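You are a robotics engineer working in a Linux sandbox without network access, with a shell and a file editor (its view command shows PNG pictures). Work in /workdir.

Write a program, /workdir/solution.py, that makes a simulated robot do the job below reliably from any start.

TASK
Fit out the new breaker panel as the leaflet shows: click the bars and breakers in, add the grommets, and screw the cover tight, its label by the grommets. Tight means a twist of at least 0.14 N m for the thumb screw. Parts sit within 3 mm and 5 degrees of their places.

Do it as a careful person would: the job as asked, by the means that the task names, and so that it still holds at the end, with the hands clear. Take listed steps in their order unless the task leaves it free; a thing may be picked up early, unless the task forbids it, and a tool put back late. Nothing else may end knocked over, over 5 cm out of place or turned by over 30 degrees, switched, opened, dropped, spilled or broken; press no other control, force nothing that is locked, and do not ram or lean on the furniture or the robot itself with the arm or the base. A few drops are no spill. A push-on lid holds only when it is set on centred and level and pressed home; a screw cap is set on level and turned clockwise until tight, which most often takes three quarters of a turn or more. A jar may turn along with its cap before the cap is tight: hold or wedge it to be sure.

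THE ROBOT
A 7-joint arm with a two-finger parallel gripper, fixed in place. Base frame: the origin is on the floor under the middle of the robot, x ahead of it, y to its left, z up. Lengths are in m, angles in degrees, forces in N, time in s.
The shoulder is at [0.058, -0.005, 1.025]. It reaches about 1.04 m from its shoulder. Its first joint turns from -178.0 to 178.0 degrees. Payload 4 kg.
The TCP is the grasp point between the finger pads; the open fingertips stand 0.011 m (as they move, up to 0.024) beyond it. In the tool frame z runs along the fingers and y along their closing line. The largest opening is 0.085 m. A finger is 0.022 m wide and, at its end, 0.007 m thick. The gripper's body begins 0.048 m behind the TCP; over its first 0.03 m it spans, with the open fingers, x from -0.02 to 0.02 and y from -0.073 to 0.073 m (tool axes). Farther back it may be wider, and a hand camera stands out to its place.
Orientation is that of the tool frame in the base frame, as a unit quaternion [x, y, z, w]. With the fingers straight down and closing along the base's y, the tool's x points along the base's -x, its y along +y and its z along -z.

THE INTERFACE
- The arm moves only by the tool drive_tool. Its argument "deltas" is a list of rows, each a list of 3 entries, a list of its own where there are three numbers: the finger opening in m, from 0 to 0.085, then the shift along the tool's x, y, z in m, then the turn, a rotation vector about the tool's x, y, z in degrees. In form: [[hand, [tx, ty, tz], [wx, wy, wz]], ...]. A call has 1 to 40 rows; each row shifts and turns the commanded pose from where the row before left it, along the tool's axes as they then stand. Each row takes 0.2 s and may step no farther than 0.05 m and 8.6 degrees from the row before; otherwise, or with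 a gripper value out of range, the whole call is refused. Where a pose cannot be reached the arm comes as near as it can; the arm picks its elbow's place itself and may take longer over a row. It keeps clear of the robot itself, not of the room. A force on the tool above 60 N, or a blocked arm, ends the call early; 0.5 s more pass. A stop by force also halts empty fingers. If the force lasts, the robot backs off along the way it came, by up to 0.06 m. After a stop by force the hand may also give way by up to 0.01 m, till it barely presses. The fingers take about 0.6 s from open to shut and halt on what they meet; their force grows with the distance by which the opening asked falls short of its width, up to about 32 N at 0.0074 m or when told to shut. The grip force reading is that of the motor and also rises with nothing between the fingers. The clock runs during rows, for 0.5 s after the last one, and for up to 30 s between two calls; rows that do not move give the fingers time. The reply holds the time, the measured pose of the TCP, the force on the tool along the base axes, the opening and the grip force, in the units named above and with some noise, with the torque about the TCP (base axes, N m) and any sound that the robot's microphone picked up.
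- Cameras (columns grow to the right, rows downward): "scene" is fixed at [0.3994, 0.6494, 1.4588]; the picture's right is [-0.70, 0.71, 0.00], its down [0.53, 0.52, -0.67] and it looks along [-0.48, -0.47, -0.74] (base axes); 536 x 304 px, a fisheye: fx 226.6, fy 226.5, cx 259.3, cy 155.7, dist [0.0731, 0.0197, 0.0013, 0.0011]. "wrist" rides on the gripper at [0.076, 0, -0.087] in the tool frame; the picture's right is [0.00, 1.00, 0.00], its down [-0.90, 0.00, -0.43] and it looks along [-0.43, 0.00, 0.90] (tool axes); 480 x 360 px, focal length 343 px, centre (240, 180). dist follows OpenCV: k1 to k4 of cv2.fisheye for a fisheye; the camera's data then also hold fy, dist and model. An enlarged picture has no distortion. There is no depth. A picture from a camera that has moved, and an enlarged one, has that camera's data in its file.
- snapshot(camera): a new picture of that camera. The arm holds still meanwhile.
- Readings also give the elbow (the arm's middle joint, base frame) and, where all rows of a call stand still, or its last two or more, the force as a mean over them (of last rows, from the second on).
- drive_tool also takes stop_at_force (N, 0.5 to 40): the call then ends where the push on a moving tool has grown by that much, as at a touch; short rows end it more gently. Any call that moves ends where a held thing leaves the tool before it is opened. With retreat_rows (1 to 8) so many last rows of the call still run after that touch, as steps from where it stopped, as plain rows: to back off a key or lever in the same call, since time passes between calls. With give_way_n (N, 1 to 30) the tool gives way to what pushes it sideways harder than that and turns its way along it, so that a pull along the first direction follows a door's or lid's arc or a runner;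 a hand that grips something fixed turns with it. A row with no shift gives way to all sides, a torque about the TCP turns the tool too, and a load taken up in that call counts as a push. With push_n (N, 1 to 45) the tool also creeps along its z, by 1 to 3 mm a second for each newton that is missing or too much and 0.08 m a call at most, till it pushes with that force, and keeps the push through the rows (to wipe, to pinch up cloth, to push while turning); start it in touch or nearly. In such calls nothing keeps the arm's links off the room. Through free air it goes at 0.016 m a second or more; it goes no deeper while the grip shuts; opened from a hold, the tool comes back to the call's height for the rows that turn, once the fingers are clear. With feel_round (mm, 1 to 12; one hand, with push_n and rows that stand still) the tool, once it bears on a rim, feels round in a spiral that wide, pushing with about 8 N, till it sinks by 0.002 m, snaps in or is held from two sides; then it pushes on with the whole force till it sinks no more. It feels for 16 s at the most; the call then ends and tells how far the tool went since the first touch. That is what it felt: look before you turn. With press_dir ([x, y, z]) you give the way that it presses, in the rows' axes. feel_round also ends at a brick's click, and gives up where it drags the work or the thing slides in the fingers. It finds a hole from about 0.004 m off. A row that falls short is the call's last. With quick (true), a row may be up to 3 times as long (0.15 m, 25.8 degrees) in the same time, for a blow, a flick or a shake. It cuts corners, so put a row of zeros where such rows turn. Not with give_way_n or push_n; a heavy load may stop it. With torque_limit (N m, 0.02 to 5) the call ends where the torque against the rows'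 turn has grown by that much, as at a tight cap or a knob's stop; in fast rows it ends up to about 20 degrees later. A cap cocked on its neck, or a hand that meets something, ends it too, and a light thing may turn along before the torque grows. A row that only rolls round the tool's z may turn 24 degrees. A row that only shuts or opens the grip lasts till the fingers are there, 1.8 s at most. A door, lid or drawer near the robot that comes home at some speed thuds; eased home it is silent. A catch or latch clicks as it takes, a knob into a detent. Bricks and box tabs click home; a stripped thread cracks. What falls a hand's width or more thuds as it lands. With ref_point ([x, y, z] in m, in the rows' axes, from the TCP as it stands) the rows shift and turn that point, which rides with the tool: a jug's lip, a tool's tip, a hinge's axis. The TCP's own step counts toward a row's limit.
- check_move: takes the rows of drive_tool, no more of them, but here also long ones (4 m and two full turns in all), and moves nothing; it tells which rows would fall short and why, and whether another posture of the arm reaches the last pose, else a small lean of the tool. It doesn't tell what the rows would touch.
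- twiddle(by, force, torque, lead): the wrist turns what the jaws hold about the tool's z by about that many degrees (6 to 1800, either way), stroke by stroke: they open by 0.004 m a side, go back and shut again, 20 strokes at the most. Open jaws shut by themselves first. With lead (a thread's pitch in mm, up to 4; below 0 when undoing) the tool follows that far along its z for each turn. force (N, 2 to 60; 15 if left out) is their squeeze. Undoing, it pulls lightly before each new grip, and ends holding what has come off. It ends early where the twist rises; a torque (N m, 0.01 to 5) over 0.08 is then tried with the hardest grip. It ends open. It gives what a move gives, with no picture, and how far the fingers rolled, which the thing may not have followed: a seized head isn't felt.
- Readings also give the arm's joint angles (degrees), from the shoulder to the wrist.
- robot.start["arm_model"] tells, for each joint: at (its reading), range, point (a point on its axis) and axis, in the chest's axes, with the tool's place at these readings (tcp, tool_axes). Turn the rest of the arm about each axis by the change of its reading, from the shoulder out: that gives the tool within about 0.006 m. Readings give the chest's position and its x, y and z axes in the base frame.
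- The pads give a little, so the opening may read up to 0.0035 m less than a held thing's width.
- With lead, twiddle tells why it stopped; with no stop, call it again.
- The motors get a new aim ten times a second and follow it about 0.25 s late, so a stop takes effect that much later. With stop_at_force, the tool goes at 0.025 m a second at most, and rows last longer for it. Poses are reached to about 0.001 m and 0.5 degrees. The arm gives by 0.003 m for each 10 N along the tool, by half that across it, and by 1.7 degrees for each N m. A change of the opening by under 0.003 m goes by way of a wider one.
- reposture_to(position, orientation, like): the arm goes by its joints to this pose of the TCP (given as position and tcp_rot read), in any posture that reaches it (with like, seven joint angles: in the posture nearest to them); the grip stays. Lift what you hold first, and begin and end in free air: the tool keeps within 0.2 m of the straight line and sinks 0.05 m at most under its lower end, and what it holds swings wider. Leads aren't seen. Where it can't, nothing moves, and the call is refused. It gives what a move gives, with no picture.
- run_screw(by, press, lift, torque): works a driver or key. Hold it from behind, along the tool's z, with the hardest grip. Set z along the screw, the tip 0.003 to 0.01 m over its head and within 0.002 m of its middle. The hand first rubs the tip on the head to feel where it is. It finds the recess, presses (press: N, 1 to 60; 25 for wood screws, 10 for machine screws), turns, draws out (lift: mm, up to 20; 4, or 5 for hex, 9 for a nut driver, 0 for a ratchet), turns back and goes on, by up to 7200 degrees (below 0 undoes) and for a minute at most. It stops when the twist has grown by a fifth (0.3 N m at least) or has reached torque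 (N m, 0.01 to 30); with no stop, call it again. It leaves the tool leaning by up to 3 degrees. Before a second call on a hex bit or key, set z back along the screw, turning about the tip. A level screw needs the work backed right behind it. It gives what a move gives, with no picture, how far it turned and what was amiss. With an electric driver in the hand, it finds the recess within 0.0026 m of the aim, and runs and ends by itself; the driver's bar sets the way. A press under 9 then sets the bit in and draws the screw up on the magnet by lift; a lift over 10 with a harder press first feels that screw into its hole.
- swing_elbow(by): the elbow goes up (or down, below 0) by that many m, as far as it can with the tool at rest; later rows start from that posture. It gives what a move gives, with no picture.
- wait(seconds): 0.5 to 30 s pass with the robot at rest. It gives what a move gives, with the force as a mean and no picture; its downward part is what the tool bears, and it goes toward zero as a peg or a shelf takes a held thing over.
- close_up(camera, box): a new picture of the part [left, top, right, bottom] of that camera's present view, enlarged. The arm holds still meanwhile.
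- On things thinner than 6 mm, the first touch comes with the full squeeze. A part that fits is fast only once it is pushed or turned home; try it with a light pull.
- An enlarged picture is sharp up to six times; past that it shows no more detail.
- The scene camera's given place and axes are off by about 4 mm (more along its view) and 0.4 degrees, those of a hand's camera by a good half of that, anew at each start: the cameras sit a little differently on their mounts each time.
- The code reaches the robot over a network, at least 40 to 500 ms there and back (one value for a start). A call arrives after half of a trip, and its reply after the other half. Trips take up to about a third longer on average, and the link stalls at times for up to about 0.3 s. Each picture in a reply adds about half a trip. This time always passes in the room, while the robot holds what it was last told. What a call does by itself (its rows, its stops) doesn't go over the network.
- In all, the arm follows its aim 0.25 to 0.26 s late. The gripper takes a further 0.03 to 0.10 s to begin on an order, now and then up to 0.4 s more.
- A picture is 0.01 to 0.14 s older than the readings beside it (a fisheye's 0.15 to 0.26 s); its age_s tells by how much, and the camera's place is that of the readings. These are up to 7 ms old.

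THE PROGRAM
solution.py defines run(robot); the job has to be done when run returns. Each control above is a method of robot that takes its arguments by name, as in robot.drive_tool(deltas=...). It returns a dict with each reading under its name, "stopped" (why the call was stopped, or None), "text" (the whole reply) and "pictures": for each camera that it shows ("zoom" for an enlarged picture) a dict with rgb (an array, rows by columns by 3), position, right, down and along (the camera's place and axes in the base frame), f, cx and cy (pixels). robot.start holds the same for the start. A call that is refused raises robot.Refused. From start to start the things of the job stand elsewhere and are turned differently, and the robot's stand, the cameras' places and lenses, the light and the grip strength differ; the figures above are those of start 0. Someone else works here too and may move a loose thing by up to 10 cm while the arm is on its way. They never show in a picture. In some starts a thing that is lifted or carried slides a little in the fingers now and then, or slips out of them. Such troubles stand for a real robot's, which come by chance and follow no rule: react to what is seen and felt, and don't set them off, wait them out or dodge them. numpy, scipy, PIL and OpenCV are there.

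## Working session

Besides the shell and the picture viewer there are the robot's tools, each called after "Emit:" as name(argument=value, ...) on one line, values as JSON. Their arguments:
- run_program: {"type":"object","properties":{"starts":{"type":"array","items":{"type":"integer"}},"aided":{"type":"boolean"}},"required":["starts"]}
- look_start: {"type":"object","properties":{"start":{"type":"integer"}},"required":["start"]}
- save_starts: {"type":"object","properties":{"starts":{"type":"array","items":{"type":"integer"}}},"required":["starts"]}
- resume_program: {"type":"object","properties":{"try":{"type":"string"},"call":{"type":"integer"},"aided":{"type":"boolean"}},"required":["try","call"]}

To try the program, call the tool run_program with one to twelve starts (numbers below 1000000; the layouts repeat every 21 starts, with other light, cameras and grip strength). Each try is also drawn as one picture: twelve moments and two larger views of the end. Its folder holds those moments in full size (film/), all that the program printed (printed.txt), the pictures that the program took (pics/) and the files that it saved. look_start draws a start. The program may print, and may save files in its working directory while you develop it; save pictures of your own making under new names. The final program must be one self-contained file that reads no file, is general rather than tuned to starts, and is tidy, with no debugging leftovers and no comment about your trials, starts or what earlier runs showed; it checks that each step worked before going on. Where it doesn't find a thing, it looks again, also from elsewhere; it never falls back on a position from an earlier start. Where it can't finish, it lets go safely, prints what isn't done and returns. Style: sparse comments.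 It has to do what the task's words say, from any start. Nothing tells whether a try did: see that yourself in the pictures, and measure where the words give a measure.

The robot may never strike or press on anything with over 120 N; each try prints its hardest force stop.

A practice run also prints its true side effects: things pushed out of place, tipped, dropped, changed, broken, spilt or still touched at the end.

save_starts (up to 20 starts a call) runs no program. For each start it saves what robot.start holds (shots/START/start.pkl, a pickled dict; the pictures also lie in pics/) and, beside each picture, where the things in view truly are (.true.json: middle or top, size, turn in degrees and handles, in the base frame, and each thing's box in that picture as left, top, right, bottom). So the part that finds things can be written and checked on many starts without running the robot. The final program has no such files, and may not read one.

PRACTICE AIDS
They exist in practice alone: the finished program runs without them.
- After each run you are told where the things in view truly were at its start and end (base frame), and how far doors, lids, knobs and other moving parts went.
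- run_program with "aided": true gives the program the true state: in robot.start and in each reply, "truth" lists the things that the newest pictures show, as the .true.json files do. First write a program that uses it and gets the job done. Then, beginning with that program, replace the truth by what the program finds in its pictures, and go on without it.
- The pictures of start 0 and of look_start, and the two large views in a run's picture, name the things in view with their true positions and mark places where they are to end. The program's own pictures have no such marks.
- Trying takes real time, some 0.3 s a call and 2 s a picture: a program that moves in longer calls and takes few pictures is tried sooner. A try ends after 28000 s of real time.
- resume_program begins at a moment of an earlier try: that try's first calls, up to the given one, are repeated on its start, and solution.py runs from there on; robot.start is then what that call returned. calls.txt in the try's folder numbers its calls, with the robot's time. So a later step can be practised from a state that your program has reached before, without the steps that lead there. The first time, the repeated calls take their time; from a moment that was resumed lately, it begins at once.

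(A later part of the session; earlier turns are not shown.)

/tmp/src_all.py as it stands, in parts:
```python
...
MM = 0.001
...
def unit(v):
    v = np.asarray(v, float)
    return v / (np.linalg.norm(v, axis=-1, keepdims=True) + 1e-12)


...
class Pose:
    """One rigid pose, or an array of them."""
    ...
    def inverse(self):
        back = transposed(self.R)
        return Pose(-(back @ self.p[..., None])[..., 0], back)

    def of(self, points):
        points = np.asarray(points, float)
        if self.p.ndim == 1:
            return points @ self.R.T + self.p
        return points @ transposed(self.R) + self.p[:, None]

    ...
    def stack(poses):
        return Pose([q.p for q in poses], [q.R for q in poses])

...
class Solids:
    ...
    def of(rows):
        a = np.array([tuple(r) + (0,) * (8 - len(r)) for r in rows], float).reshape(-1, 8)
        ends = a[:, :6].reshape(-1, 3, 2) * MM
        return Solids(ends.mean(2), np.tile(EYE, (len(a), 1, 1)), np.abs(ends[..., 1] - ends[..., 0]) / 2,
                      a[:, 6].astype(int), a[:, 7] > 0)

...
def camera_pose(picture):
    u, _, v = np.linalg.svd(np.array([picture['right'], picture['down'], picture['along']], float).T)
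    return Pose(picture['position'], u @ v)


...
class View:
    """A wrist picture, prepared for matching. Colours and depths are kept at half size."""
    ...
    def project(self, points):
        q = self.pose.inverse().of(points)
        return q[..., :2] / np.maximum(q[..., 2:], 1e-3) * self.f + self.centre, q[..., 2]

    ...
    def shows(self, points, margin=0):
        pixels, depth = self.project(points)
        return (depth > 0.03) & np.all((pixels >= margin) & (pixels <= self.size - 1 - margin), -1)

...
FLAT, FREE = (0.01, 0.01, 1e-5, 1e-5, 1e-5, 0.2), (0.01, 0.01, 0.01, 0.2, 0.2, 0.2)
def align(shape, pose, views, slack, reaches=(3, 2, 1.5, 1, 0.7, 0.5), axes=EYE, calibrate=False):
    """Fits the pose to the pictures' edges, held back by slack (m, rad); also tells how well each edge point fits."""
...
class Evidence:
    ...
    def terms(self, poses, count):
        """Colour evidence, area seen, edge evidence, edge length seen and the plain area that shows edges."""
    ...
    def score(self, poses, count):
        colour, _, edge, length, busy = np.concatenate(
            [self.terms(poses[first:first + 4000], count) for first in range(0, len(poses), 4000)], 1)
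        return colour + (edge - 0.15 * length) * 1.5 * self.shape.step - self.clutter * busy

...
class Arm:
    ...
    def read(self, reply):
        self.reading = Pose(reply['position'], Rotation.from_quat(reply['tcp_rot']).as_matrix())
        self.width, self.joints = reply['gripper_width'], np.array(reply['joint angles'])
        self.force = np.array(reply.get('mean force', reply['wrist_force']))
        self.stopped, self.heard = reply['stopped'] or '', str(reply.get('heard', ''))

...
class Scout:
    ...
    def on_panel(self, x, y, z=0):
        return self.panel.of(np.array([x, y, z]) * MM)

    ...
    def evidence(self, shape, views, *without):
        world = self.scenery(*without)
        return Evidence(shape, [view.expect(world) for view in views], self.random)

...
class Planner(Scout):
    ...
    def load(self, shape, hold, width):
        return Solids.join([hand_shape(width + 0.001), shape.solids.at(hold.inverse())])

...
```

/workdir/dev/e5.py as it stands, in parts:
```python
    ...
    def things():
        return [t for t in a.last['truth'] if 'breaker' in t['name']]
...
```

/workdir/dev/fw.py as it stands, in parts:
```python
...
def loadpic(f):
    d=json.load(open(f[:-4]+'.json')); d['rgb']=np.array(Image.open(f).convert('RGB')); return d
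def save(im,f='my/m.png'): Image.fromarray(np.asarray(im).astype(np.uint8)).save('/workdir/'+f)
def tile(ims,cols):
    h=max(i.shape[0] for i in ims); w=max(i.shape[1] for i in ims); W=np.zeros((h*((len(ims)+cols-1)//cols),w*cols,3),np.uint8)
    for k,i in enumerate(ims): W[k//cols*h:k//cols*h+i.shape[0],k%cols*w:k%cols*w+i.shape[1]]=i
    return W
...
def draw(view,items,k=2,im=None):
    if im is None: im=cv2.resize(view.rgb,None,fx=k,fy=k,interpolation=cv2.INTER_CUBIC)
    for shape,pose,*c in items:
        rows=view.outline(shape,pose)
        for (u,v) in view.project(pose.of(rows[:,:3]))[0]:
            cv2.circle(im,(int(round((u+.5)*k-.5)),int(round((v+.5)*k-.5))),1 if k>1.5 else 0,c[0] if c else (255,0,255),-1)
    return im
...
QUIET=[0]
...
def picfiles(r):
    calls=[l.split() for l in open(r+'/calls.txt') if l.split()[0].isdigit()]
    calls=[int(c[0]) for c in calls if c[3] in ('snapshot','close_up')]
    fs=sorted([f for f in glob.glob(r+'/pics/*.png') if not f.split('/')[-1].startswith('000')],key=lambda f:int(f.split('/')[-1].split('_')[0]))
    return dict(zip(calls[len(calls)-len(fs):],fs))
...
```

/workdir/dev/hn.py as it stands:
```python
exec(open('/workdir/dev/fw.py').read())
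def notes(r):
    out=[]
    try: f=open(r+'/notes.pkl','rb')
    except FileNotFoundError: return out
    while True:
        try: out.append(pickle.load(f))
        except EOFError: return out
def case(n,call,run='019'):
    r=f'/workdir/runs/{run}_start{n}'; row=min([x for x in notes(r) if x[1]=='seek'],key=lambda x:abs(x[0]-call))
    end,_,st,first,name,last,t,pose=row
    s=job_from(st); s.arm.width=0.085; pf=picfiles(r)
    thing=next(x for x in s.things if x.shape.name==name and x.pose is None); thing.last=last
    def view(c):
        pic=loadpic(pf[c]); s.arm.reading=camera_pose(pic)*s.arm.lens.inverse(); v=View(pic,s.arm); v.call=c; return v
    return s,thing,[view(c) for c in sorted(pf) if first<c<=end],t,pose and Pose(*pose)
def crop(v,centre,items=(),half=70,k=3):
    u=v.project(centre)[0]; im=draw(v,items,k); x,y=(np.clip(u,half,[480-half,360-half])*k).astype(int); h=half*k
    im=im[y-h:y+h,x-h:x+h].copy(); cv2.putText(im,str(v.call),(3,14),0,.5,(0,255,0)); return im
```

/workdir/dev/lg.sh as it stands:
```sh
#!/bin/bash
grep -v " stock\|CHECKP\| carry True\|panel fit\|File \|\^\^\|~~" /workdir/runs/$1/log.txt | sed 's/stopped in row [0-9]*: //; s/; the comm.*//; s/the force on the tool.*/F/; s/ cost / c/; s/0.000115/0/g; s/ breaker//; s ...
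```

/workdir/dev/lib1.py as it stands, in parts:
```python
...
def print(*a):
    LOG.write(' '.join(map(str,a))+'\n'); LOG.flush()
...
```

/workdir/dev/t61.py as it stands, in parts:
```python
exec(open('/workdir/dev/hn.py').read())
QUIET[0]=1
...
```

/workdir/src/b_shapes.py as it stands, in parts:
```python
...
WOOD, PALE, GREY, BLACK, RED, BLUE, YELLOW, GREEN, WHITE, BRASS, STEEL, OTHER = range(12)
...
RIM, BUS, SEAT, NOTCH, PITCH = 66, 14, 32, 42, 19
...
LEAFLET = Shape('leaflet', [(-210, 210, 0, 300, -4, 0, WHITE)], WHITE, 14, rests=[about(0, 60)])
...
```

```bash
cd /workdir/dev; cat >> hn.py <<'E'
GT={(g[0],g[1]):g for g in pickle.load(open('/workdir/my/gt019.pkl','rb'))}
def gt(n,c): g=GT[n,c]; return Pose(g[3],g[4])
E
cat > t62.py <<'E'
exec(open('/workdir/dev/hn.py').read())
ims=[]
for n,c in ((107,96),(112,178),(117,561)):
    s,thing,vs,t,pose=case(n,c); P=gt(n,c); sh=thing.shape
    for v in (vs[0],vs[-1]):
        ev=s.evidence(sh,[v],thing); g=ev.gains[0][sh.colours.index(BLACK)]
        print(n,v.call,v.tone,ev.terms(Pose.stack([P]),None)[:,0]*1e4, ev.score(Pose.stack([P]),260)*1e4)
        ims+=[draw(v,[(sh,P)],1)]+[cv2.resize(np.dstack([np.clip(-x,0,1),np.clip(x,0,1),0*x])*255,(480,360),interpolation=0) for x in g]+[cv2.resize(np.dstack([v.busy.reshape(180,240)]*3)*255,(480,360),interpolation=0)]
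save(cv2.resize(tile(ims,4),None,fx=.85,fy=.85,interpolation=cv2.INTER_AREA))
E
OMP_NUM_THREADS=1 python3 t62.py
```

```text
107 78 [ 0.08 -0.2   5.06] [   3.2    27.92 2571.11 8985.      4.79] [11.]
107 96 [ 0.09 -0.2   4.95] [ -15.15   44.48 3607.51 9465.      6.44] [-8.4]
112 160 [ 0.09 -0.17  5.  ] [ -11.34   41.38 3361.96 9385.     15.85] [-12.51]
112 178 [ 0.09 -0.17  4.98] [   0.4    34.69 3645.81 9405.      9.64] [7.48]
117 543 [ 0.09 -0.17  5.12] [  20.02   25.16 1729.84 3590.      5.08] [24.25]
117 561 [ 0.09 -0.16  5.14] [  21.85   23.12 1667.84 3790.      2.08] [29.06]
```

View /workdir/my/m.png

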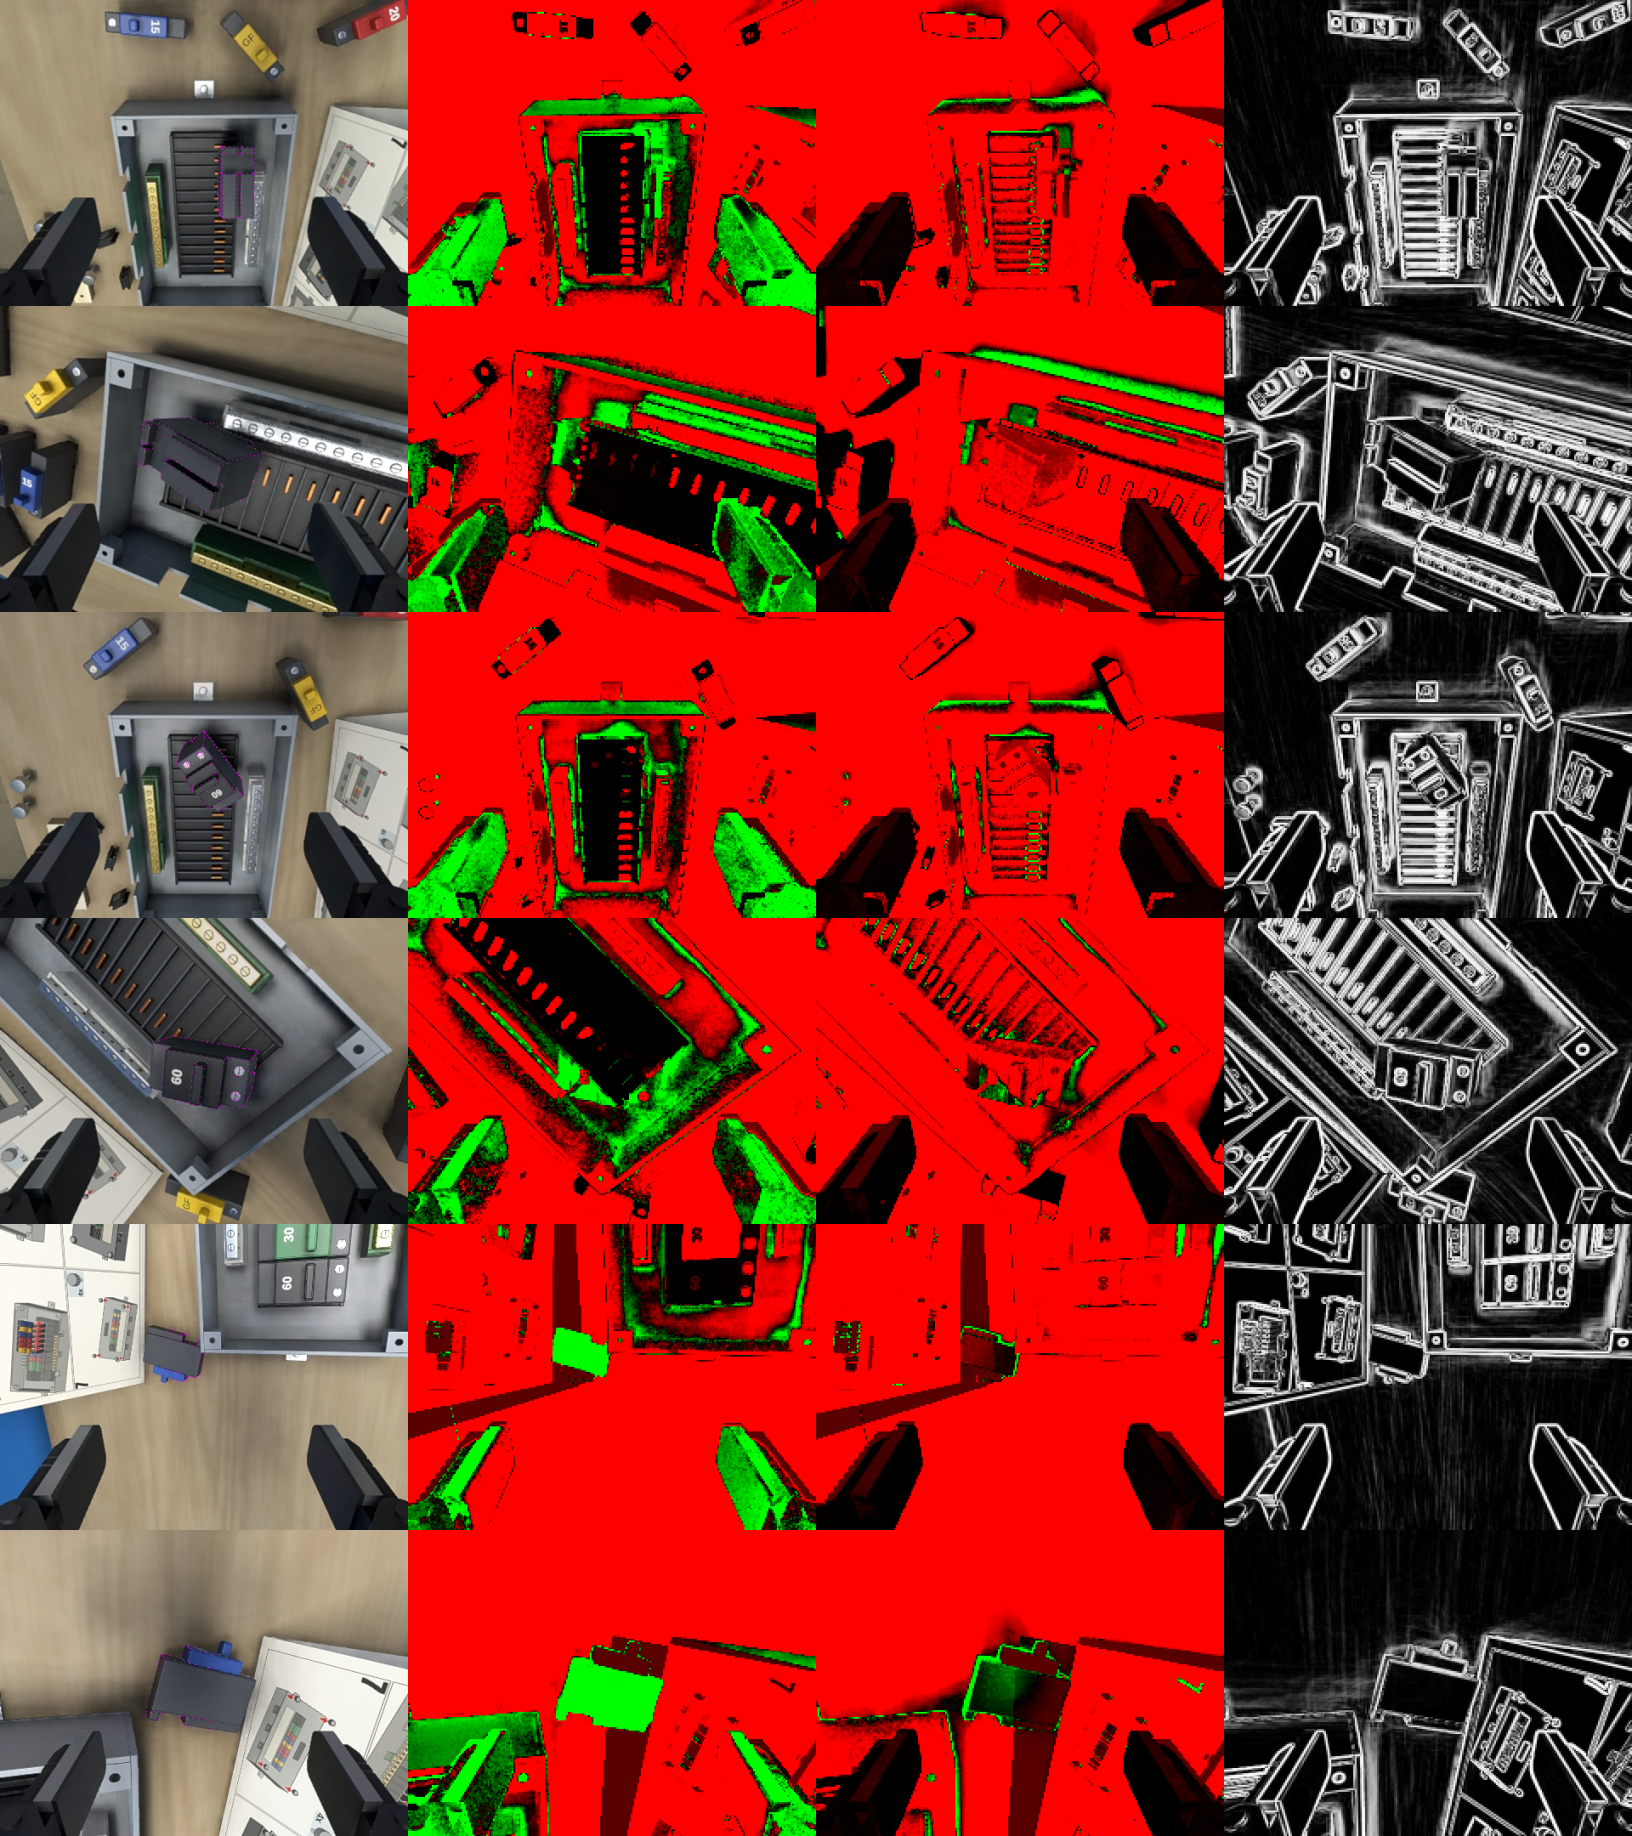

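```bash
cd /workdir/dev; grep "stock leaflet" ../runs/019_*/log.txt ../runs/018_*/log.txt | grep True | cut -c9-140; cat > t63.py <<'E'
exec(open('/workdir/dev/hn.py').read())
ims=[]
for n,c in ((107,96),(112,178),(124,641)):
    s,thing,vs,t,pose=case(n,c)
    for v in (vs[0],vs[1],vs[-2],vs[-1]):
        (a,b),depth=v.project(s.on_panel(0,0,14)+np.outer((0,0.01),s.panel.R[:,1])); du,dv=unit(b-a)
        agree=v.field@np.float32([dv*dv-du*du,-2*du*dv]); size=int(PITCH*MM*v.f/2/depth[0])+1
        x=cv2.blur(agree,(size,size))
        ims+=[v.rgb,cv2.resize(np.dstack([np.clip(-x*2,0,1),np.clip(x*2,0,1),(x>0.15)*0.5])*255,(480,360),interpolation=0)]
save(cv2.resize(tile(ims,4),None,fx=.7,fy=.7,interpolation=cv2.INTER_AREA))
E
OMP_NUM_THREADS=1 python3 t63.py
```

```text
019_start105/log.txt:30 56/10  stock leaflet [-33.3 176.4 6.2] 0.966 0.668 0.857 1.1 1.38 -30 True
019_start106/log.txt:27 49/10  stock leaflet [81.6 188.6 6.3] 0.979 0.647 0.881 0.9 1.12 -30 True
019_start107/log.txt:27 46/10  stock leaflet [59.4 139.6 6.6] 0.982 0.766 0.787 1.03 1.17 -30 True
019_start109/log.txt:28 53/10  stock leaflet [34.9 186.4 6.2] 0.975 0.67 0.892 1.07 1.34 -30 True
019_start112/log.txt:28 48/10  stock leaflet [69.8 177.8 6.2] 0.987 0.721 0.845 0.965 1.15 -30 True
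019_start114/log.txt:28 52/10  stock leaflet [-11.0 175.2 5.9] 0.978 0.7 0.855 1.06 1.29 -30 True
019_start116/log.txt:28 60/10  stock leaflet [-92.1 183.5 6.1] 0.98 0.636 0.834 1.05 1.3 -30 True
019_start117/log.txt:30 55/11  stock leaflet [-8.4 146.8 6.5] 0.987 0.776 0.879 1.15 1.35 -30 True
019_start119/log.txt:28 52/9  stock leaflet [-39.6 169.1 6.2] 0.991 0.665 0.884 1.07 1.26 -30 True
019_start122/log.txt:28 53/10  stock leaflet [21.9 147.0 6.1] 0.977 0.744 0.852 0.979 1.09 -30 True
019_start124/log.txt:30 58/11  stock leaflet [31.0 189.6 6.1] 0.978 0.646 0.895 1.05 1.35 -30 True
018_start21/log.txt:28 58/6  stock leaflet [-33.0 176.7 5.8] 0.953 0.655 0.84 1.08 1.43 -30 True
018_start29/log.txt:28 49/6  stock leaflet [-42.3 133.6 6.3] 0.672 0.559 0.41 0.63 1.25 -30 True
018_start33/log.txt:28 62/5  stock leaflet [-8.3 146.7 6.3] 0.982 0.758 0.884 1.15 1.34 -30 True
018_start34/log.txt:28 55/6  stock leaflet [11.7 171.9 6.1] 0.974 0.705 0.883 1.03 1.25 -30 True
018_start37/log.txt:27 49/5  stock leaflet [2.9 168.8 6.0] 0.994 0.745 0.867 1.11 1.35 -30 True
018_start38/log.txt:28 50/6  stock leaflet [21.7 146.6 6.6] 0.974 0.745 0.874 0.953 1.07 -30 True
018_start41/log.txt:30 57/6  stock leaflet [3.1 177.0 6.4] 0.979 0.656 0.855 1.09 1.37 -30 True
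018_start43/log.txt:28 57/6  stock leaflet [81.4 189.1 5.9] 0.983 0.688 0.855 0.91 1.13 -30 True
018_start49/log.txt:28 48/5  stock leaflet [69.7 177.8 6.1] 0.971 0.735 0.844 0.944 1.15 -30 True
018_start51/log.txt:28 54/6  stock leaflet [-11.2 175.4 5.9] 0.988 0.694 0.874 1.06 1.27 -30 True
018_start56/log.txt:28 56/5  stock leaflet [-39.4 169.0 6.1] 0.978 0.697 0.859 1.12 1.35 -30 True
018_start61/log.txt:28 50/5  stock leaflet [30.8 189.7 6.0] 0.979 0.627 0.895 1.05 1.37 -30 True
```

View /workdir/my/m.png

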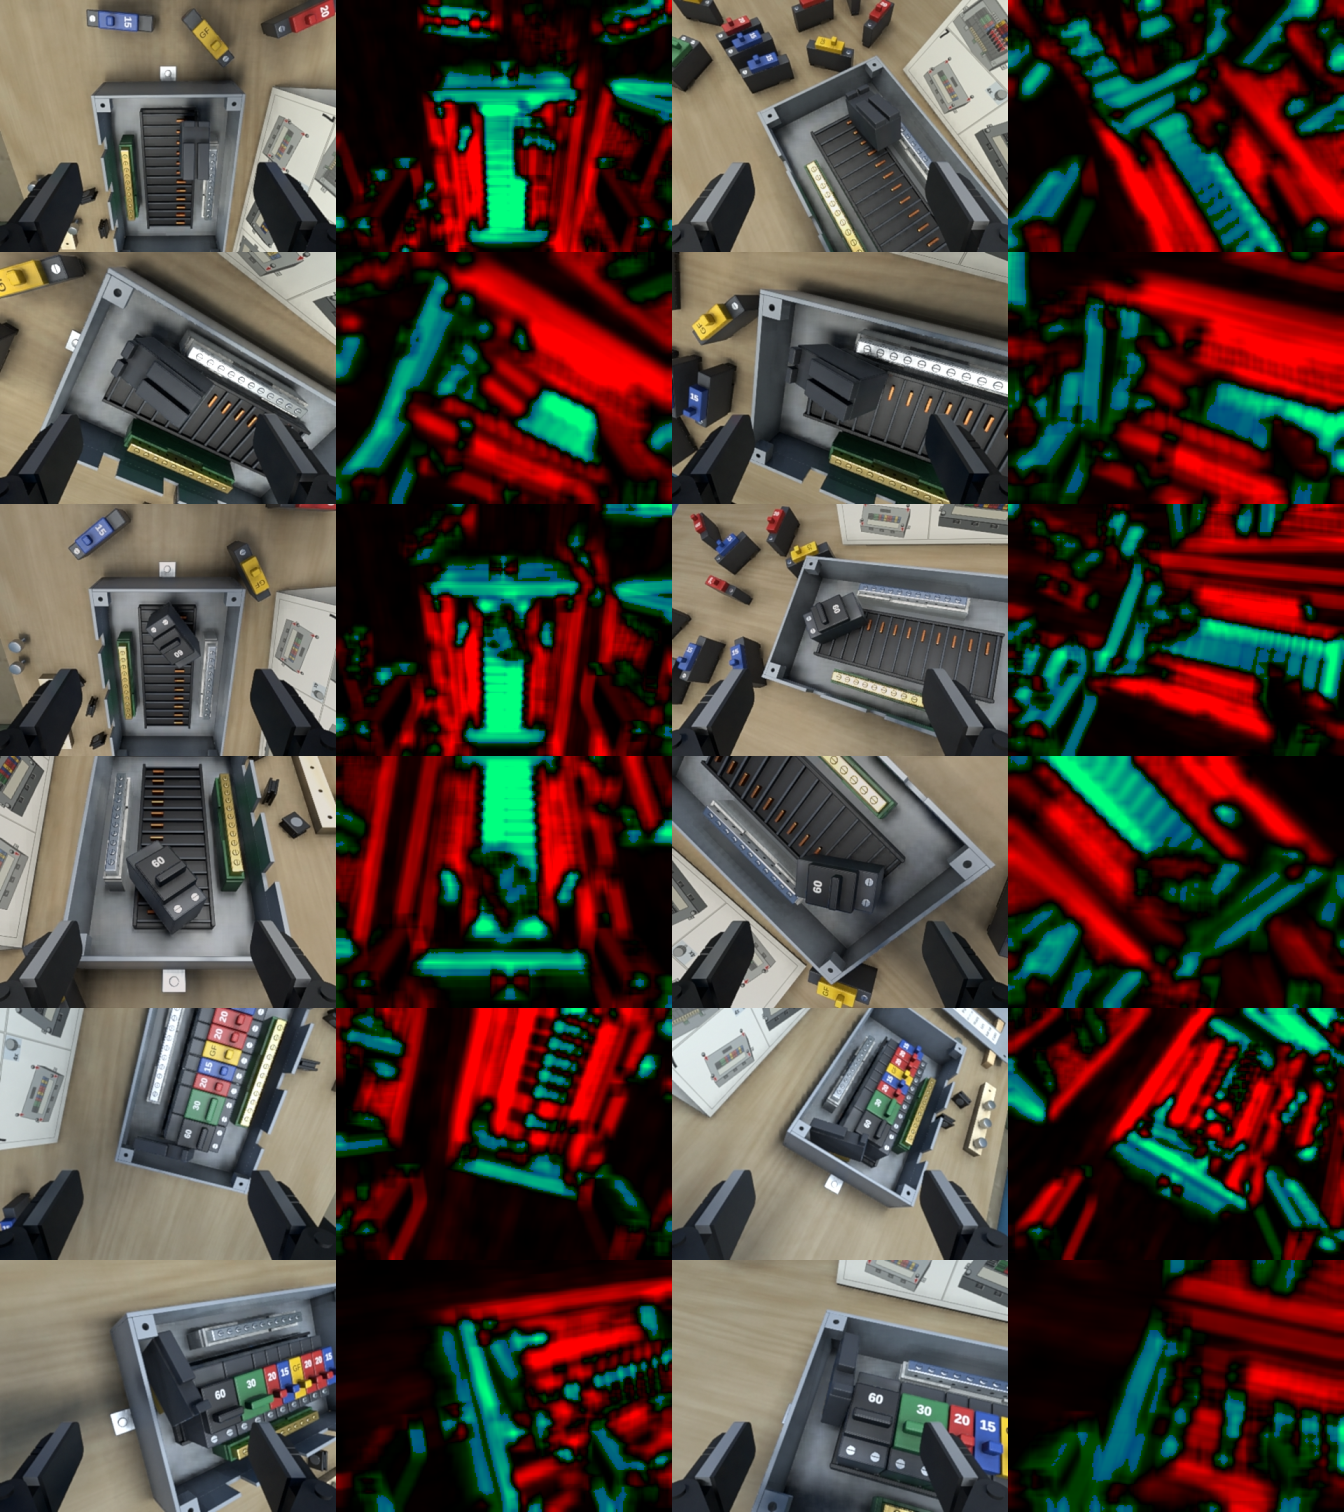

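```bash
cd /workdir/dev; ./lg.sh 019_start117 | grep -v "hunt\|review\| $" | awk '$1>=430' | head -60; cat > t64.py <<'E'
exec(open('/workdir/dev/hn.py').read())
QUIET[0]=1
r='/workdir/runs/019_start117'; pf=picfiles(r); s,thing,vs,t,pose=case(117,561); L=s.things[0]; ims=[]
for c in sorted(pf):
    pic=loadpic(pf[c]); s.arm.reading=camera_pose(pic)*s.arm.lens.inverse(); v=View(pic,s.arm)
    if v.shows(L.pose.of(LEAFLET.edges[:,:3])).mean()>0.15:
        v.world=None; p,f=align(LEAFLET,L.pose,[v],FLAT,(1,)); print(c,'%.2f'%f.mean(),end='; ')
E
OMP_NUM_THREADS=1 python3 t64.py
```

```text
433 927/296  grip 58.7 [0.025 -0.217 -0.216] [0.470 0.520 0.020]
436 933/296  in hand blue 0.775 0.871 [-0.525 0.525 0.284] [-0.001 -0.013 0]
439 937/296  lower [-1.6 0.1 0.2] [0.5 0.3 0.9]  F
442 941/300 move blue [-350.0 125.0 -0.4] c6.44 w 0.076 hold [12.3 0.0 31.9] [-0.866 0 -0.5] lean 30 60
444 948/300  inspect blue 0.798 0.609 0.547 [0.7 1.1 0.0] 0.83
450 956/300  grip 76.1 [-0.453 0.053 0.251] [-0.590 0.330 0.550]
453 961/301  in hand blue 0.734 0.737 [-0.9 0.2 -1.8] [0 -0.396 -0.001]
456 965/301  lower [-0.8 0.2 -1.1] [-0.3 -0.8 0.6]  F
459 969/301 move blue final c0.821 w 0.044 hold [6.0 0.0 71.4] [0 0 -1.0] lean 0 0
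461 972/302  inspect blue 0.828 0.789 0.554 [-0.464 -0.959 0] -0.0389
467 979/302  grip 44.2 [0.688 -0.341 -0.306] [0.010 -0.330 0.1]
470 987/302  in hand blue 0.745 0.784 [0.7 -0.0 -2.4] [0 0.230 0.002]
477 997/302  verify 0.92 0.168 0.678 [-0.210 0.519 -0.716] [-0.394 0.255 -0.305]
477 997/302 FILLED 9
477 997/303 move yellow final c1.08 w 0.044 hold [6.0 0.0 71.4] [0 0 -1.0] lean 0 0
479 1001/303  inspect yellow 0.85 0.829 0.629 [-0.108 -0.408 0] 0.264
485 1008/303  grip 43.7 [0.015 -0.077 0.494] [-0.090 0.170 0.8]
486 1016/303 FORCED
487 1018/303 MISHAP the yellow slipped out of the fingers
496 1034/316 VERDICT yellow OK 1.81 [63.1 21.8 110.7] 30 calls 9
496 1034/320 move yellow [-300.0 -50.0 -0.4] c4.78 w 0.018 hold [0.0 -13.8 53.9] [0 0.5 -0.866] lean 1.85 30
498 1046/320  inspect yellow 0.926 0.395 0.589 [0.014 0.298 0] -0.0061
502 1052/320  grip 18 [-0.161 0.438 -0.559] [-0.040 -0.010 0.120]
505 1058/320  in hand yellow 0.66 0.728 [-0.3 0.1 -9.1] [-0.001 -0.122 -0.001]
508 1062/320  lower [-1.3 -0.2 -0.8] [-0.1 0.1 -0.4]  F
511 1066/321 move yellow final c0.747 w 0.044 hold [6.0 0.0 71.4] [0 0 -1.0] lean 0 0
513 1070/321  inspect yellow 0.854 0.824 0.56 [-1.1 0.5 -0.0] -0.108
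518 1076/321  grip 44.2 [-0.269 -0.341 0.394] [-0.140 0.170 0.380]
521 1084/322  in hand yellow 0.684 0.748 [-0.9 -0.0 -2.4] [-0.001 0.079 0.001]
530 1095/322  verify 0.929 -0.013 0.729 [-0.261 0.064 -0.774] [-0.296 0.014 0.249]
530 1095/322 FILLED 10
530 1095/327 slide blue 49 0.076 0.004 [2.4 2.5 2.7 2.7 2.7] 0.283 from [-178.5 105.1 2.3] [-21.2 -21.2 0.0] [0.066 0.152 -0.986] to [-216.7 90.3 8.6] -1.68e-14
532 1104/327  inspect blue 0.92 0.811 0.47 [-0.462 0.084 0] 0.29
537 1111/327  slid 0.3 [-2.4 -6.2 -0.6] [-0.6 -0.9 -1.0] the held thing left th
553 1145/353 VERDICT blue BAD 999 [-182.5 152.2 8.7] 90 calls 13
561 1167/370 HELPED False
6 0.99; 8 0.30; 10 1.00; 12 0.43; 14 0.99; 16 1.00; 18 0.98; 30 0.98; 46 0.99; 48 0.99; 54 0.33; 78 0.83; 88 0.83; 120 0.99; 122 1.00; 196 0.92; 207 0.99; 209 1.00; 211 0.99; 230 0.98; 241 0.18; 243 0.54; 282 0.08; 294 0.67; 296 0.40; 298 0.20; 300 0.38; 320 0.87; 332 0.44; 334 0.49; 336 0.35; 338 0.56; 372 0.79; 408 0.84; 421 0.39; 423 0.55; 425 0.49; 427 0.71; 444 0.59; 490 0.73; 492 0.49; 496 0.62; 530 0.82; 532 0.48; 543 0.13; 545 0.22; 547 0.13; 549 0.22; 551 0.28; 553 0.09; 555 0.19; 557 0.25; 559 0.06; 561 0.20; 
```

```bash
cd /workdir/dev; sed -n '/^53[0-9] /p' ../runs/019_start117/calls.txt | cut -c1-260; cat > t64.py <<'E'
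exec(open('/workdir/dev/hn.py').read())
QUIET[0]=1
r='/workdir/runs/019_start117'; pf=picfiles(r); s,thing,vs,t,pose=case(117,561); L=s.things[0]; ims=[]
for c in (230,296,421,492,532,543):
    pic=loadpic(pf[c]); s.arm.reading=camera_pose(pic)*s.arm.lens.inverse(); v=View(pic,s.arm)
    im=draw(v,[(LEAFLET,L.pose,(255,0,0))],2); cv2.putText(im,str(c),(3,24),0,.9,(0,255,0)); ims.append(cv2.resize(im,(640,480),interpolation=cv2.INTER_AREA))
save(tile(ims,3))
E
OMP_NUM_THREADS=1 python3 t64.py;  ./lg.sh 019_start117 | grep  "slid\|DROP\|VERD\|MISH\|block" | awk '$1>=220 && $1<430'
```

```text
530 1095.2 s snapshot
531 1103.5 s drive_tool
532 1103.5 s snapshot
533 1104.8 s drive_tool
534 1107.0 s drive_tool
535 1107.9 s drive_tool
536 1109.6 s drive_tool
537 1111.0 s drive_tool
538 1112.3 s drive_tool
539 1113.9 s drive_tool
237 539/195  DROP red [-132.5 69.4 134.3] 0.0745 
238 540/195 MISHAP the red slipped out of the fingers
247 558/212 VERDICT red OK 2.14 [-231.2 99.1 8.7] 90 calls 9
290 646/222  DROP blue [-163.4 9.4 136.0] 0.0745 thud
291 648/222 MISHAP the blue slipped out of the fingers
300 665/238 VERDICT blue OK 1.51 [-196.6 112.6 8.7] 90 calls 9
328 721/243  DROP yellow [-38.9 11.7 141.5] 0.0744 
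329 722/243 MISHAP the yellow slipped out of the fingers
338 739/258 VERDICT yellow OK 1.72 [-37.4 72.6 65.7] 61 calls 9
417 888/275  DROP blue [5.9 17.8 140.1] 0.0743 
418 889/275 MISHAP the blue slipped out of the fingers
427 907/292 VERDICT blue OK 1.8 [-23.2 52.8 67.7] 103 calls 9
```

View /workdir/my/m.png

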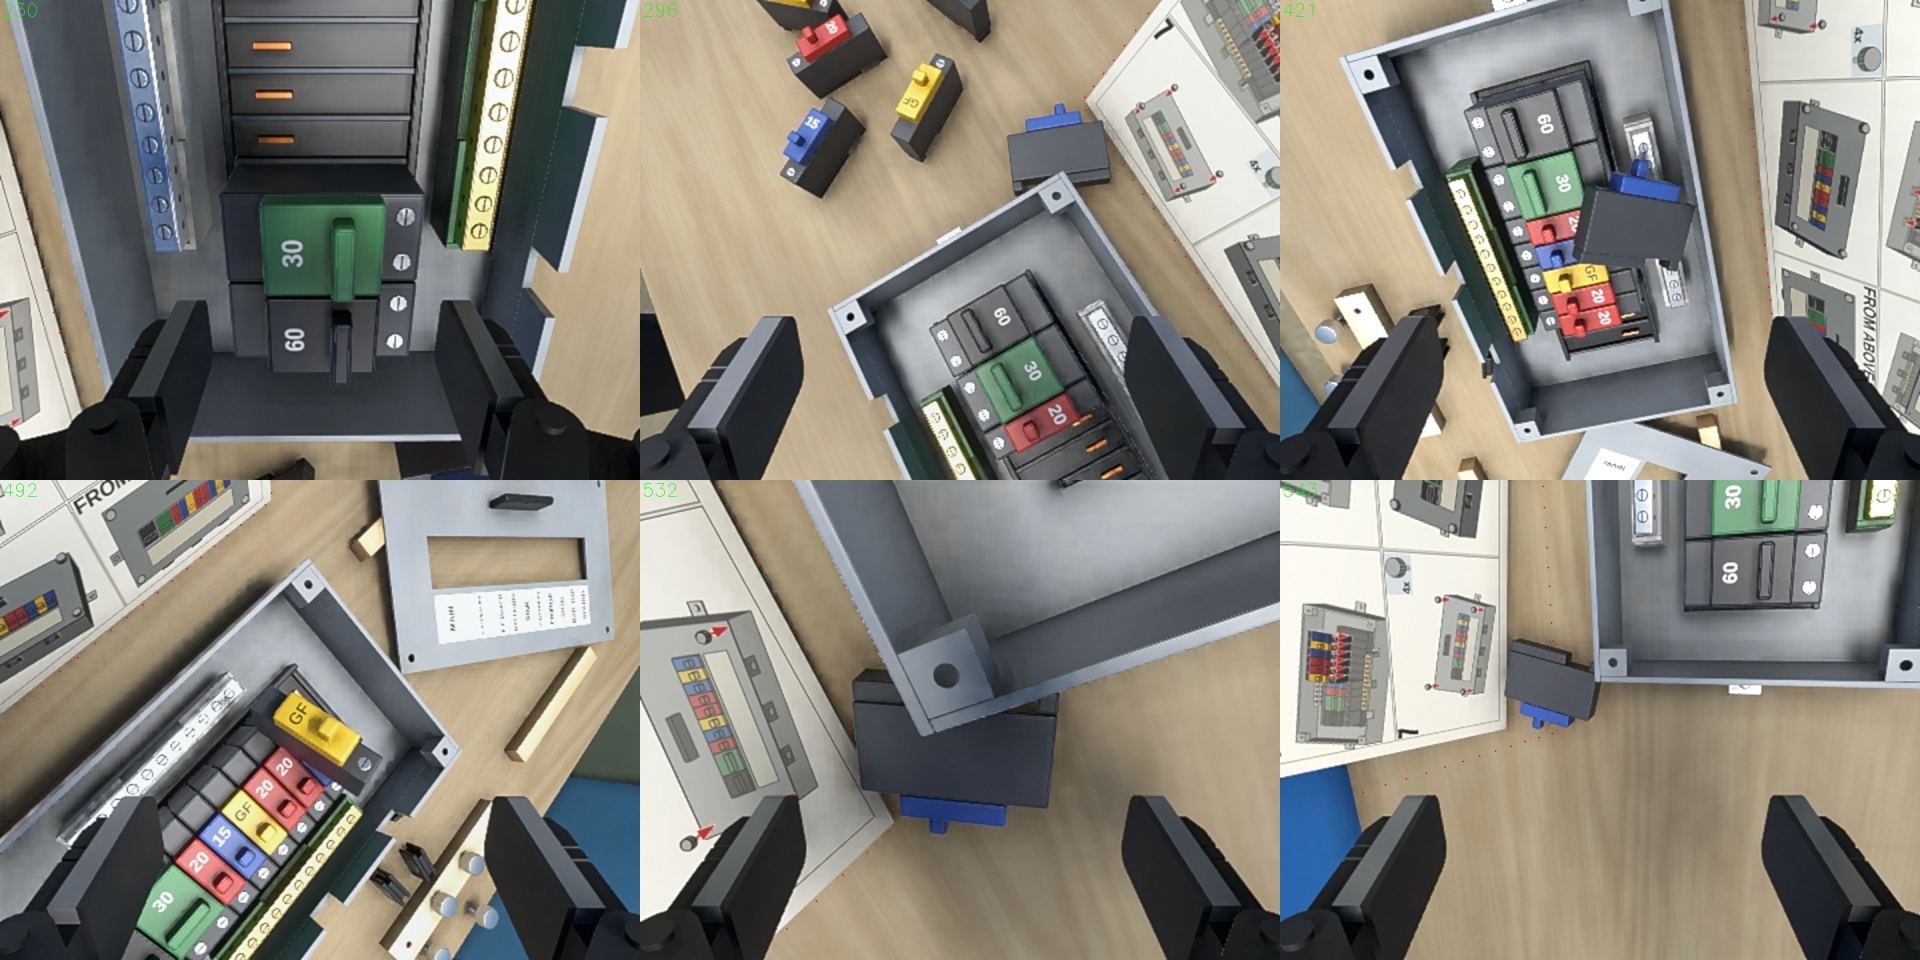

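```bash
cd /workdir/dev; for n in 105 106 109 112 116 117 119 122 124; do echo == $n; ./lg.sh 019_start$n | grep -A3 "^[0-9]* [0-9/]* slide\|snatch" | grep "slide\|slid\|snatch\|grip\|blocked\|MISH" | sed 's/\[[0-9. ]*\] \([0-9.]*\) from/\1 from/' | cut -d' ' -f1,3- | cut -c1-140; done | head -120
```

```text
== 105
1390 slide blue 166 0.044 0.004 0.294 from [-334.6 -47.2 2.0] [21.2 21.2 0.0] [0 0 -1.0] to [-287.9 -14.2 8.6] 1.1e-14
1397  slid 44 [20.9 19.2 1.2] [0.3 -0.6 -1.6] 
1409 slide blue 161 0.044 0.004 0.294 from [-313.9 -26.1 2.0] [-21.2 21.2 0.0] [0 0 -1.0] to [-309.9 5.4 8.6] 9.34e-15
1416  slid 43.9 [-20.3 20.6 0.9] [-0.3 0.4 -0.8] 
1428 slide blue 155 0.044 0.004 0.294 from [-334.2 -5.1 2.0] [30.0 0.0 0.0] [0 0 -1.0] to [-278.6 7.2 8.6] -7.53e-15
1434  slid 43.8 [30.9 -1.5 0.6] [0.1 1.2 -0.1] 
1446 slide blue 154 0.044 0.004 0.294 from [-305.7 -7.3 2.0] [-21.2 21.2 0.0] [0 0 -1.0] to [-298.3 26.5 8.6] 3.22e-15
1453  slid 44 [-21.5 21.4 -0.1] [-0.1 -0.3 1.1] 
1465 slide blue 152 0.044 0.004 0.294 from [-323.2 13.8 2.0] [30.0 0.0 0.0] [0 0 -1.0] to [-268.5 26.5 8.6] 1.77e-14
1471  slid 44.3 [30.2 0.6 1.0] [-0.3 -0.8 -0.4] 
1483 slide blue 159 0.044 0.004 0.294 from [-293.8 12.0 2.0] [30.0 0.0 0.0] [0 0 -1.0] to [-237.1 26.5 8.6] 1.13e-14
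1489  slid 44.1 [29.6 0.9 0.3] [-0.6 -1.2 -0.3] 
1501 slide blue 138 0.044 0.004 0.294 from [-261.7 13.8 2.0] [21.2 21.2 0.0] [0 0 -1.0] to [-216.0 47.3 8.6] 7.54e-15
1509  slid 43.9 [19.9 22.1 0.0] [0 0.4 0] 
1521 slide blue 91 0.044 0.004 0.294 from [-241.0 34.9 2.0] [-0.0 30.0 0.0] [0 0 -1.0] to [-217.1 77.9 8.6] 1.71e-14
1529  slid 44.2 [-1.8 29.4 0.2] [-0.3 -0.8 1.6] 
1541 slide blue 100 0.044 0.004 0.294 from [-243.7 63.2 2.0] [-0.0 30.0 0.0] [0 0 -1.0] to [-218.2 107.3 8.6] 2.47e-14
1547  slid 43.9 [-0.8 28.6 1.3] [0.0 0.5 -2.5] 
1559 slide blue 120 0.044 0.004 0.294 from [-245.8 91.5 2.0] [-30.0 0.0 0.0] [0 0 -1.0] to [-247.7 105.9 8.6] 3.55e-15
1566  slid 44 [-29.9 0.5 0.0] [-0.5 0.2 0.1] 
1578 slide blue 146 0.044 0.004 0.294 from [-274.6 94.4 2.0] [-21.2 21.2 0.0] [0 0 -1.0] to [-268.6 127.6 8.6] 1.15e-14
1585  slid 43.9 [-21.4 23.5 1.1] [0.2 0.4 -1.6] 
1597 slide blue 141 0.044 0.004 0.294 from [-296.4 115.7 2.0] [-0.0 -30.0 0.0] [0 0 -1.0] to [-268.8 101.1 8.6] -1.29e-14
1604  slid 43.9 [1.7 -29.3 0.9] [0.6 -0.2 -0.1] 
1616 slide blue 144 0.044 0.004 0.294 from [-293.0 86.5 2.0] [21.2 -21.2 0.0] [0 0 -1.0] to [-245.4 79.1 8.6] 7.16e-15
1624  slid 43.7 [23.0 -21.1 2.5] [0.8 -0.3 -1.0] 
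1636 slide blue 152 0.044 0.004 0.294 from [-268.7 65.2 2.0] [-30.0 0.0 0.0] [0 0 -1.0] to [-273.4 78.9 8.6] 1.99e-15
1644  slid 43.9 [-30.4 0.1 -0.1] [0 -0.3 -0.2] 
1656 slide blue 150 0.044 0.004 0.294 from [-299.8 64.7 2.0] [-0.0 -30.0 0.0] [0 0 -1.0] to [-273.5 49.1 8.6] -2.76e-15
1664  slid 44.3 [-1.8 -30.5 0.0] [0 -1.0 0.7] 
1676 slide blue 161 0.044 0.004 0.294 from [-300.6 33.5 2.0] [21.2 -21.2 0.0] [0 0 -1.0] to [-252.6 27.4 8.6] 5.49e-15
1684  slid 44 [19.8 -21.1 -0.1] [-0.3 -0.5 -0.4] 
== 106
53 slide neutral bar 8 0.012 0.004 [14.4 14.6 14.7 14.8 inf] inf from [6.5 63.8 40.2] [-30.0 0.0 0.0] [0.110 0.049 -0.993] to [-29.8 62.8 40
53 snatch neutral bar [-498.9 123.7 12.1] 0.012 0.004 [0.249 -0.024 -0.968] [-0.038 -0.999 0.015]
60  grip 12 [1.8 -0.0 0.6] [2.2 -0.8 -0.3]
== 109
715 slide cover 228 0.07 0.004 0.175 from [360.0 -67.3 18.0] [-21.2 -21.2 0.0] [0.277 0.268 -0.923] to [337.5 -44.2 30.9] 40
721  slid 70.1 [-21.0 -20.7 1.0] [0.2 1.5 -1.3] 
== 112
66 slide ground bar 78 0.012 0.004 0.0911 from [-93.1 -132.7 10.2] [-21.2 -21.2 0.0] [-0.204 0.282 -0.937] to [-112.5 -155.0 6.6] 3.08e-16
72  slid 12.4 [-21.7 -22.0 0.2] [0.4 0 -0.3] 
== 116
== 117
88 slide ground bar 29 0.012 0.004 0.0911 from [-113.5 -126.2 8.7] [-42.4 -42.4 0.0] [-0.075 0.415 -0.907] to [-107.5 -160.6 6.6] -3.83e-15
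95  slid 12.5 [-42.3 -42.7 1.0] [0.1 0.3 3.4] 
530 slide blue 49 0.076 0.004 0.283 from [-178.5 105.1 2.3] [-21.2 -21.2 0.0] [0.066 0.152 -0.986] to [-216.7 90.3 8.6] -1.68e-14
537  slid 0.3 [-2.4 -6.2 -0.6] [-0.6 -0.9 -1.0] the held thing left th
== 119
54 slide neutral bar 1 0 0 [inf] inf from [41.3 -22.2 21.3] [0.0 -38.0 0.0] [0.121 0.029 -0.992] to [-6.9 -59.7 28.3] -27.9
54 slide neutral bar 1 0 0 11.3 from [-13.4 -18.8 20.0] [0.0 -38.0 0.0] [0.031 -0.014 -0.999] to [-8.8 -83.7 28.3] 6.03
== 122
725 slide grommet 45 0.03 0.004 0.529 from [192.2 -42.9 11.7] [0.0 -60.0 0.0] [0.035 0.158 -0.987] to [192.0 -103.5 11.6] 2.26e-15
733  slid 33.6 [0.4 -58.9 0.0] [0.3 0.5 2.6] 
== 124
820 slide cover 83 0.072 0.004 0.893 from [311.1 -153.3 13.0] [0.0 30.0 0.0] [0.080 0.605 -0.792] to [418.7 -117.6 30.9] -40
828  slid 71.5 [0.4 29.1 1.9] [1.7 0.6 2.5] 
```

```bash
cd /workdir/dev; ./lg.sh 019_start105 | grep "VERD\|MISH\|FILLED\|move\|no way" | awk '$1>=560 && $1<1000' | cut -d' ' -f1,3- | sed 's/ hold.*lean/ lean/' | cut -c1-120 | head -60; ./lg.sh 019_start114 | grep -v "hunt\|review\| $" | head -40 | cut -d' ' -f1,3- | cut -c1-170
```

```text
676 MISHAP the yellow does not go in
693 VERDICT yellow OK 0.695 [-466.9 8.0 34.4] 0 calls 9
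693 move yellow final c2.34 w 0.076 lean 15 15
714 FILLED 6
714 move red [-475.0 -0.0 -0.4] c7.53 w 0.076 lean 30 60
730 move red final c2.17 w 0.044 lean 15 15
770 FILLED 7
770 move red [-475.0 -0.0 -0.4] c4.74 w 0.044 lean 15 15
786 move red final c2.26 w 0.044 lean 15 15
795 MISHAP the red slipped out of the fingers
804 VERDICT red OK 0.545 [-10.2 22.2 109.4] 28 calls 9
813 VERDICT yellow OK 1.43 [62.0 -3.3 51.4] 90 calls 9
813 move red [-475.0 -0.0 -0.4] c7.45 w 0.018 lean 15.8 45
815 MISHAP the red is not where it was
828 VERDICT red OK 2.14 [-29.3 73.8 86.4] 88 calls 13
828 move red [-441.2 -9.1 37.6] c11.1 w 0.018 lean 17.6 15
830 MISHAP the red is not where it was
839 VERDICT red OK 1.77 [-29.3 73.8 86.4] 88 calls 9
839 move red [-441.2 -9.1 37.6] c11.1 w 0.018 lean 17.5 15
855 move red [-475.0 -0.0 -0.4] c7.58 w 0.018 lean 45 45
871 move red final c3.01 w 0.044 lean 30 30
14 calibrated 0.879 [0.736 0.239 0.741] -44.9 [-0.366 0.438 0.312] [-0.039 -0.128 0.034] [-0.075 -0.026 0.1]
28 move neutral bar final c4.39 w 0.012 hold [4.9 -0.0 31.5] [-0.5 0 -0.866] lean 30 30
30  inspect neutral bar 0.875 0.764 0.656 [0.444 0.525 0] 0.151
34  grip 12.1 [0.115 -0.209 -0.302] [-0.050 0.080 0.4]
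35 FORCED
36 MISHAP the neutral bar slipped out of the fingers
45 VERDICT neutral bar OK 1.16 [-84.6 -118.9 21.3] 90 calls 9
45 slide neutral bar 48 0.014 0.004 [1.1 1.2 1.2 1.2 1.3] 0578 from [-87.0 -119.0 20.2] [42.4 -42.4 0.0] [0.012 0.327 -0.945] to [-41.7 -162.3 21.3] -1.53e-14
47  inspect neutral bar 0.771 0.766 0.5 [-0.181 0.426 0] 0.0457
64 VERDICT neutral bar OK 1.12 [-40.0 -131.0 5.3] 90 calls 9
64 slide neutral bar 11 0.014 0.013 [2.3 15.8 inf inf inf] 0.276 from [10.6 -124.7 14.8] [-0.0 -30.0 0.0] [-0.486 0.507 -0.712] to [-39.0 -160.6 5.6] 1.21e-14
66  inspect neutral bar 0.893 0.877 0.641 [-0.417 0.196 0] -0.017
71  slid 0.1 [-2.1 -5.4 -2.6] [0.2 0.1 0.5] the held thing left th
83 VERDICT neutral bar OK 1.51 [-57.0 -128.1 5.3] 90 calls 9
83 slide neutral bar 9 0 0 [17.2 inf inf inf inf] inf from [-49.6 -153.1 5.5] [-1.8 21.9 0.0] [0.002 0.045 -0.999] to [-57.9 -105.8 5.6] 3.44
83 slide neutral bar 10 0 0 [17.4 inf inf inf inf] 10.6 from [-3.5 -144.9 4.9] [-1.8 21.9 0.0] [0.017 -0.022 -1.0] to [-56.3 -119.7 5.6] 16.1
85  inspect neutral bar 0.802 0.864 0.528 [-0.031 0.558 0] -0.117
102 VERDICT neutral bar OK 1.08 [-50.7 -140.1 5.3] 90 calls 9
111 VERDICT ground bar OK 0.872 [-88.1 -109.7 7.3] 0 calls 9
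111 slide neutral bar 59 0.014 0.004 [1.3 1.3 1.3 1.3 1.3] 0.592 from [-69.5 -150.2 5.2] [-21.2 -21.2 0.0] [0.001 -0.004 -1.0] to [-71.6 -160.8 4.4] 5.75e-15
113  inspect neutral bar 0.806 0.827 0.495 [-0.084 0.163 0] -0.0354
130 VERDICT neutral bar OK 0.734 [-71.9 -159.9 5.3] 90 calls 9
130 slide neutral bar 79 0.014 0.004 [0.857 0.857 0.857 0.857 0.857] 0.276 from [-78.4 -163.2 5.4] [30.0 -0.0 0.0] [0.113 0.065 -0.991] to [-41.6 -159.3 5.6] -3.2
132  inspect neutral bar 0.821 0.798 0.594 [-0.226 0.126 0] 0.0523
149 VERDICT neutral bar OK 0.68 [-42.9 -159.2 5.3] 90 calls 9
149 slide neutral bar 60 0.014 0.004 [0.756 0.756 0.848 0.996 0.996] 0.276 from [-41.0 -158.3 4.4] [-21.2 -21.2 0.0] [0 0 -1.0] to [-63.9 -179.9 5.6] -1.38e-14
151  inspect neutral bar 0.834 0.92 0.55 [0.149 0.199 0] -0.282
167 VERDICT neutral bar OK 0.443 [-64.2 -180.4 5.3] 90 calls 9
167 slide neutral bar 77 0.014 0.004 [0.734 0.734 0.734 0.840 0.840] 0.276 from [-70.4 -184.1 6.3] [-30.0 0.0 0.0] [-0.108 -0.073 -0.991] to [-94.1 -180.1 5.6] 7.
169  inspect neutral bar 0.854 0.865 0.506 [-0.108 0.428 0] -0.246
187 VERDICT neutral bar OK 0.685 [-95.3 -180.4 5.3] 90 calls 9
187 slide neutral bar 88 0.014 0.004 [0.745 0.745 0.745 0.745 0.745] 0.276 from [-96.1 -180.9 4.4] [-21.2 21.2 0.0] [0 0 -1.0] to [-115.9 -159.0 5.6] -2.33e-14
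189  inspect neutral bar 0.839 0.782 0.541 [0.043 0 0] -0.251
205 VERDICT neutral bar OK 0.838 [-117.2 -159.8 5.3] 90 calls 9
205 slide neutral bar 65 0.014 0.004 [0.718 0.789 0.958 0.958 0.962] 0.276 from [-111.8 -157.0 4.4] [-0.0 -30.0 0.0] [0 0 -1.0] to [-116.4 -189.8 5.6] 1.89e-16
207  inspect neutral bar 0.832 0.746 0.516 [0.044 0.268 0] -0.283
223 VERDICT neutral bar OK 0.395 [-115.8 -189.5 5.3] 90 calls 9
223 slide neutral bar 73 0.014 0.008 [1.7 1.7 1.8 1.9 1.9] 1.07 from [-114.5 -189.2 4.2] [21.2 -21.2 0.0] [0.012 -0.041 -0.999] to [-94.3 -210.9 5.4] -2.86e-14
225  inspect neutral bar 0.746 0.847 0.445 [0.522 0.105 0] -0.107
241 VERDICT neutral bar OK 1.42 [-95.3 -210.1 5.3] 90 calls 9
```

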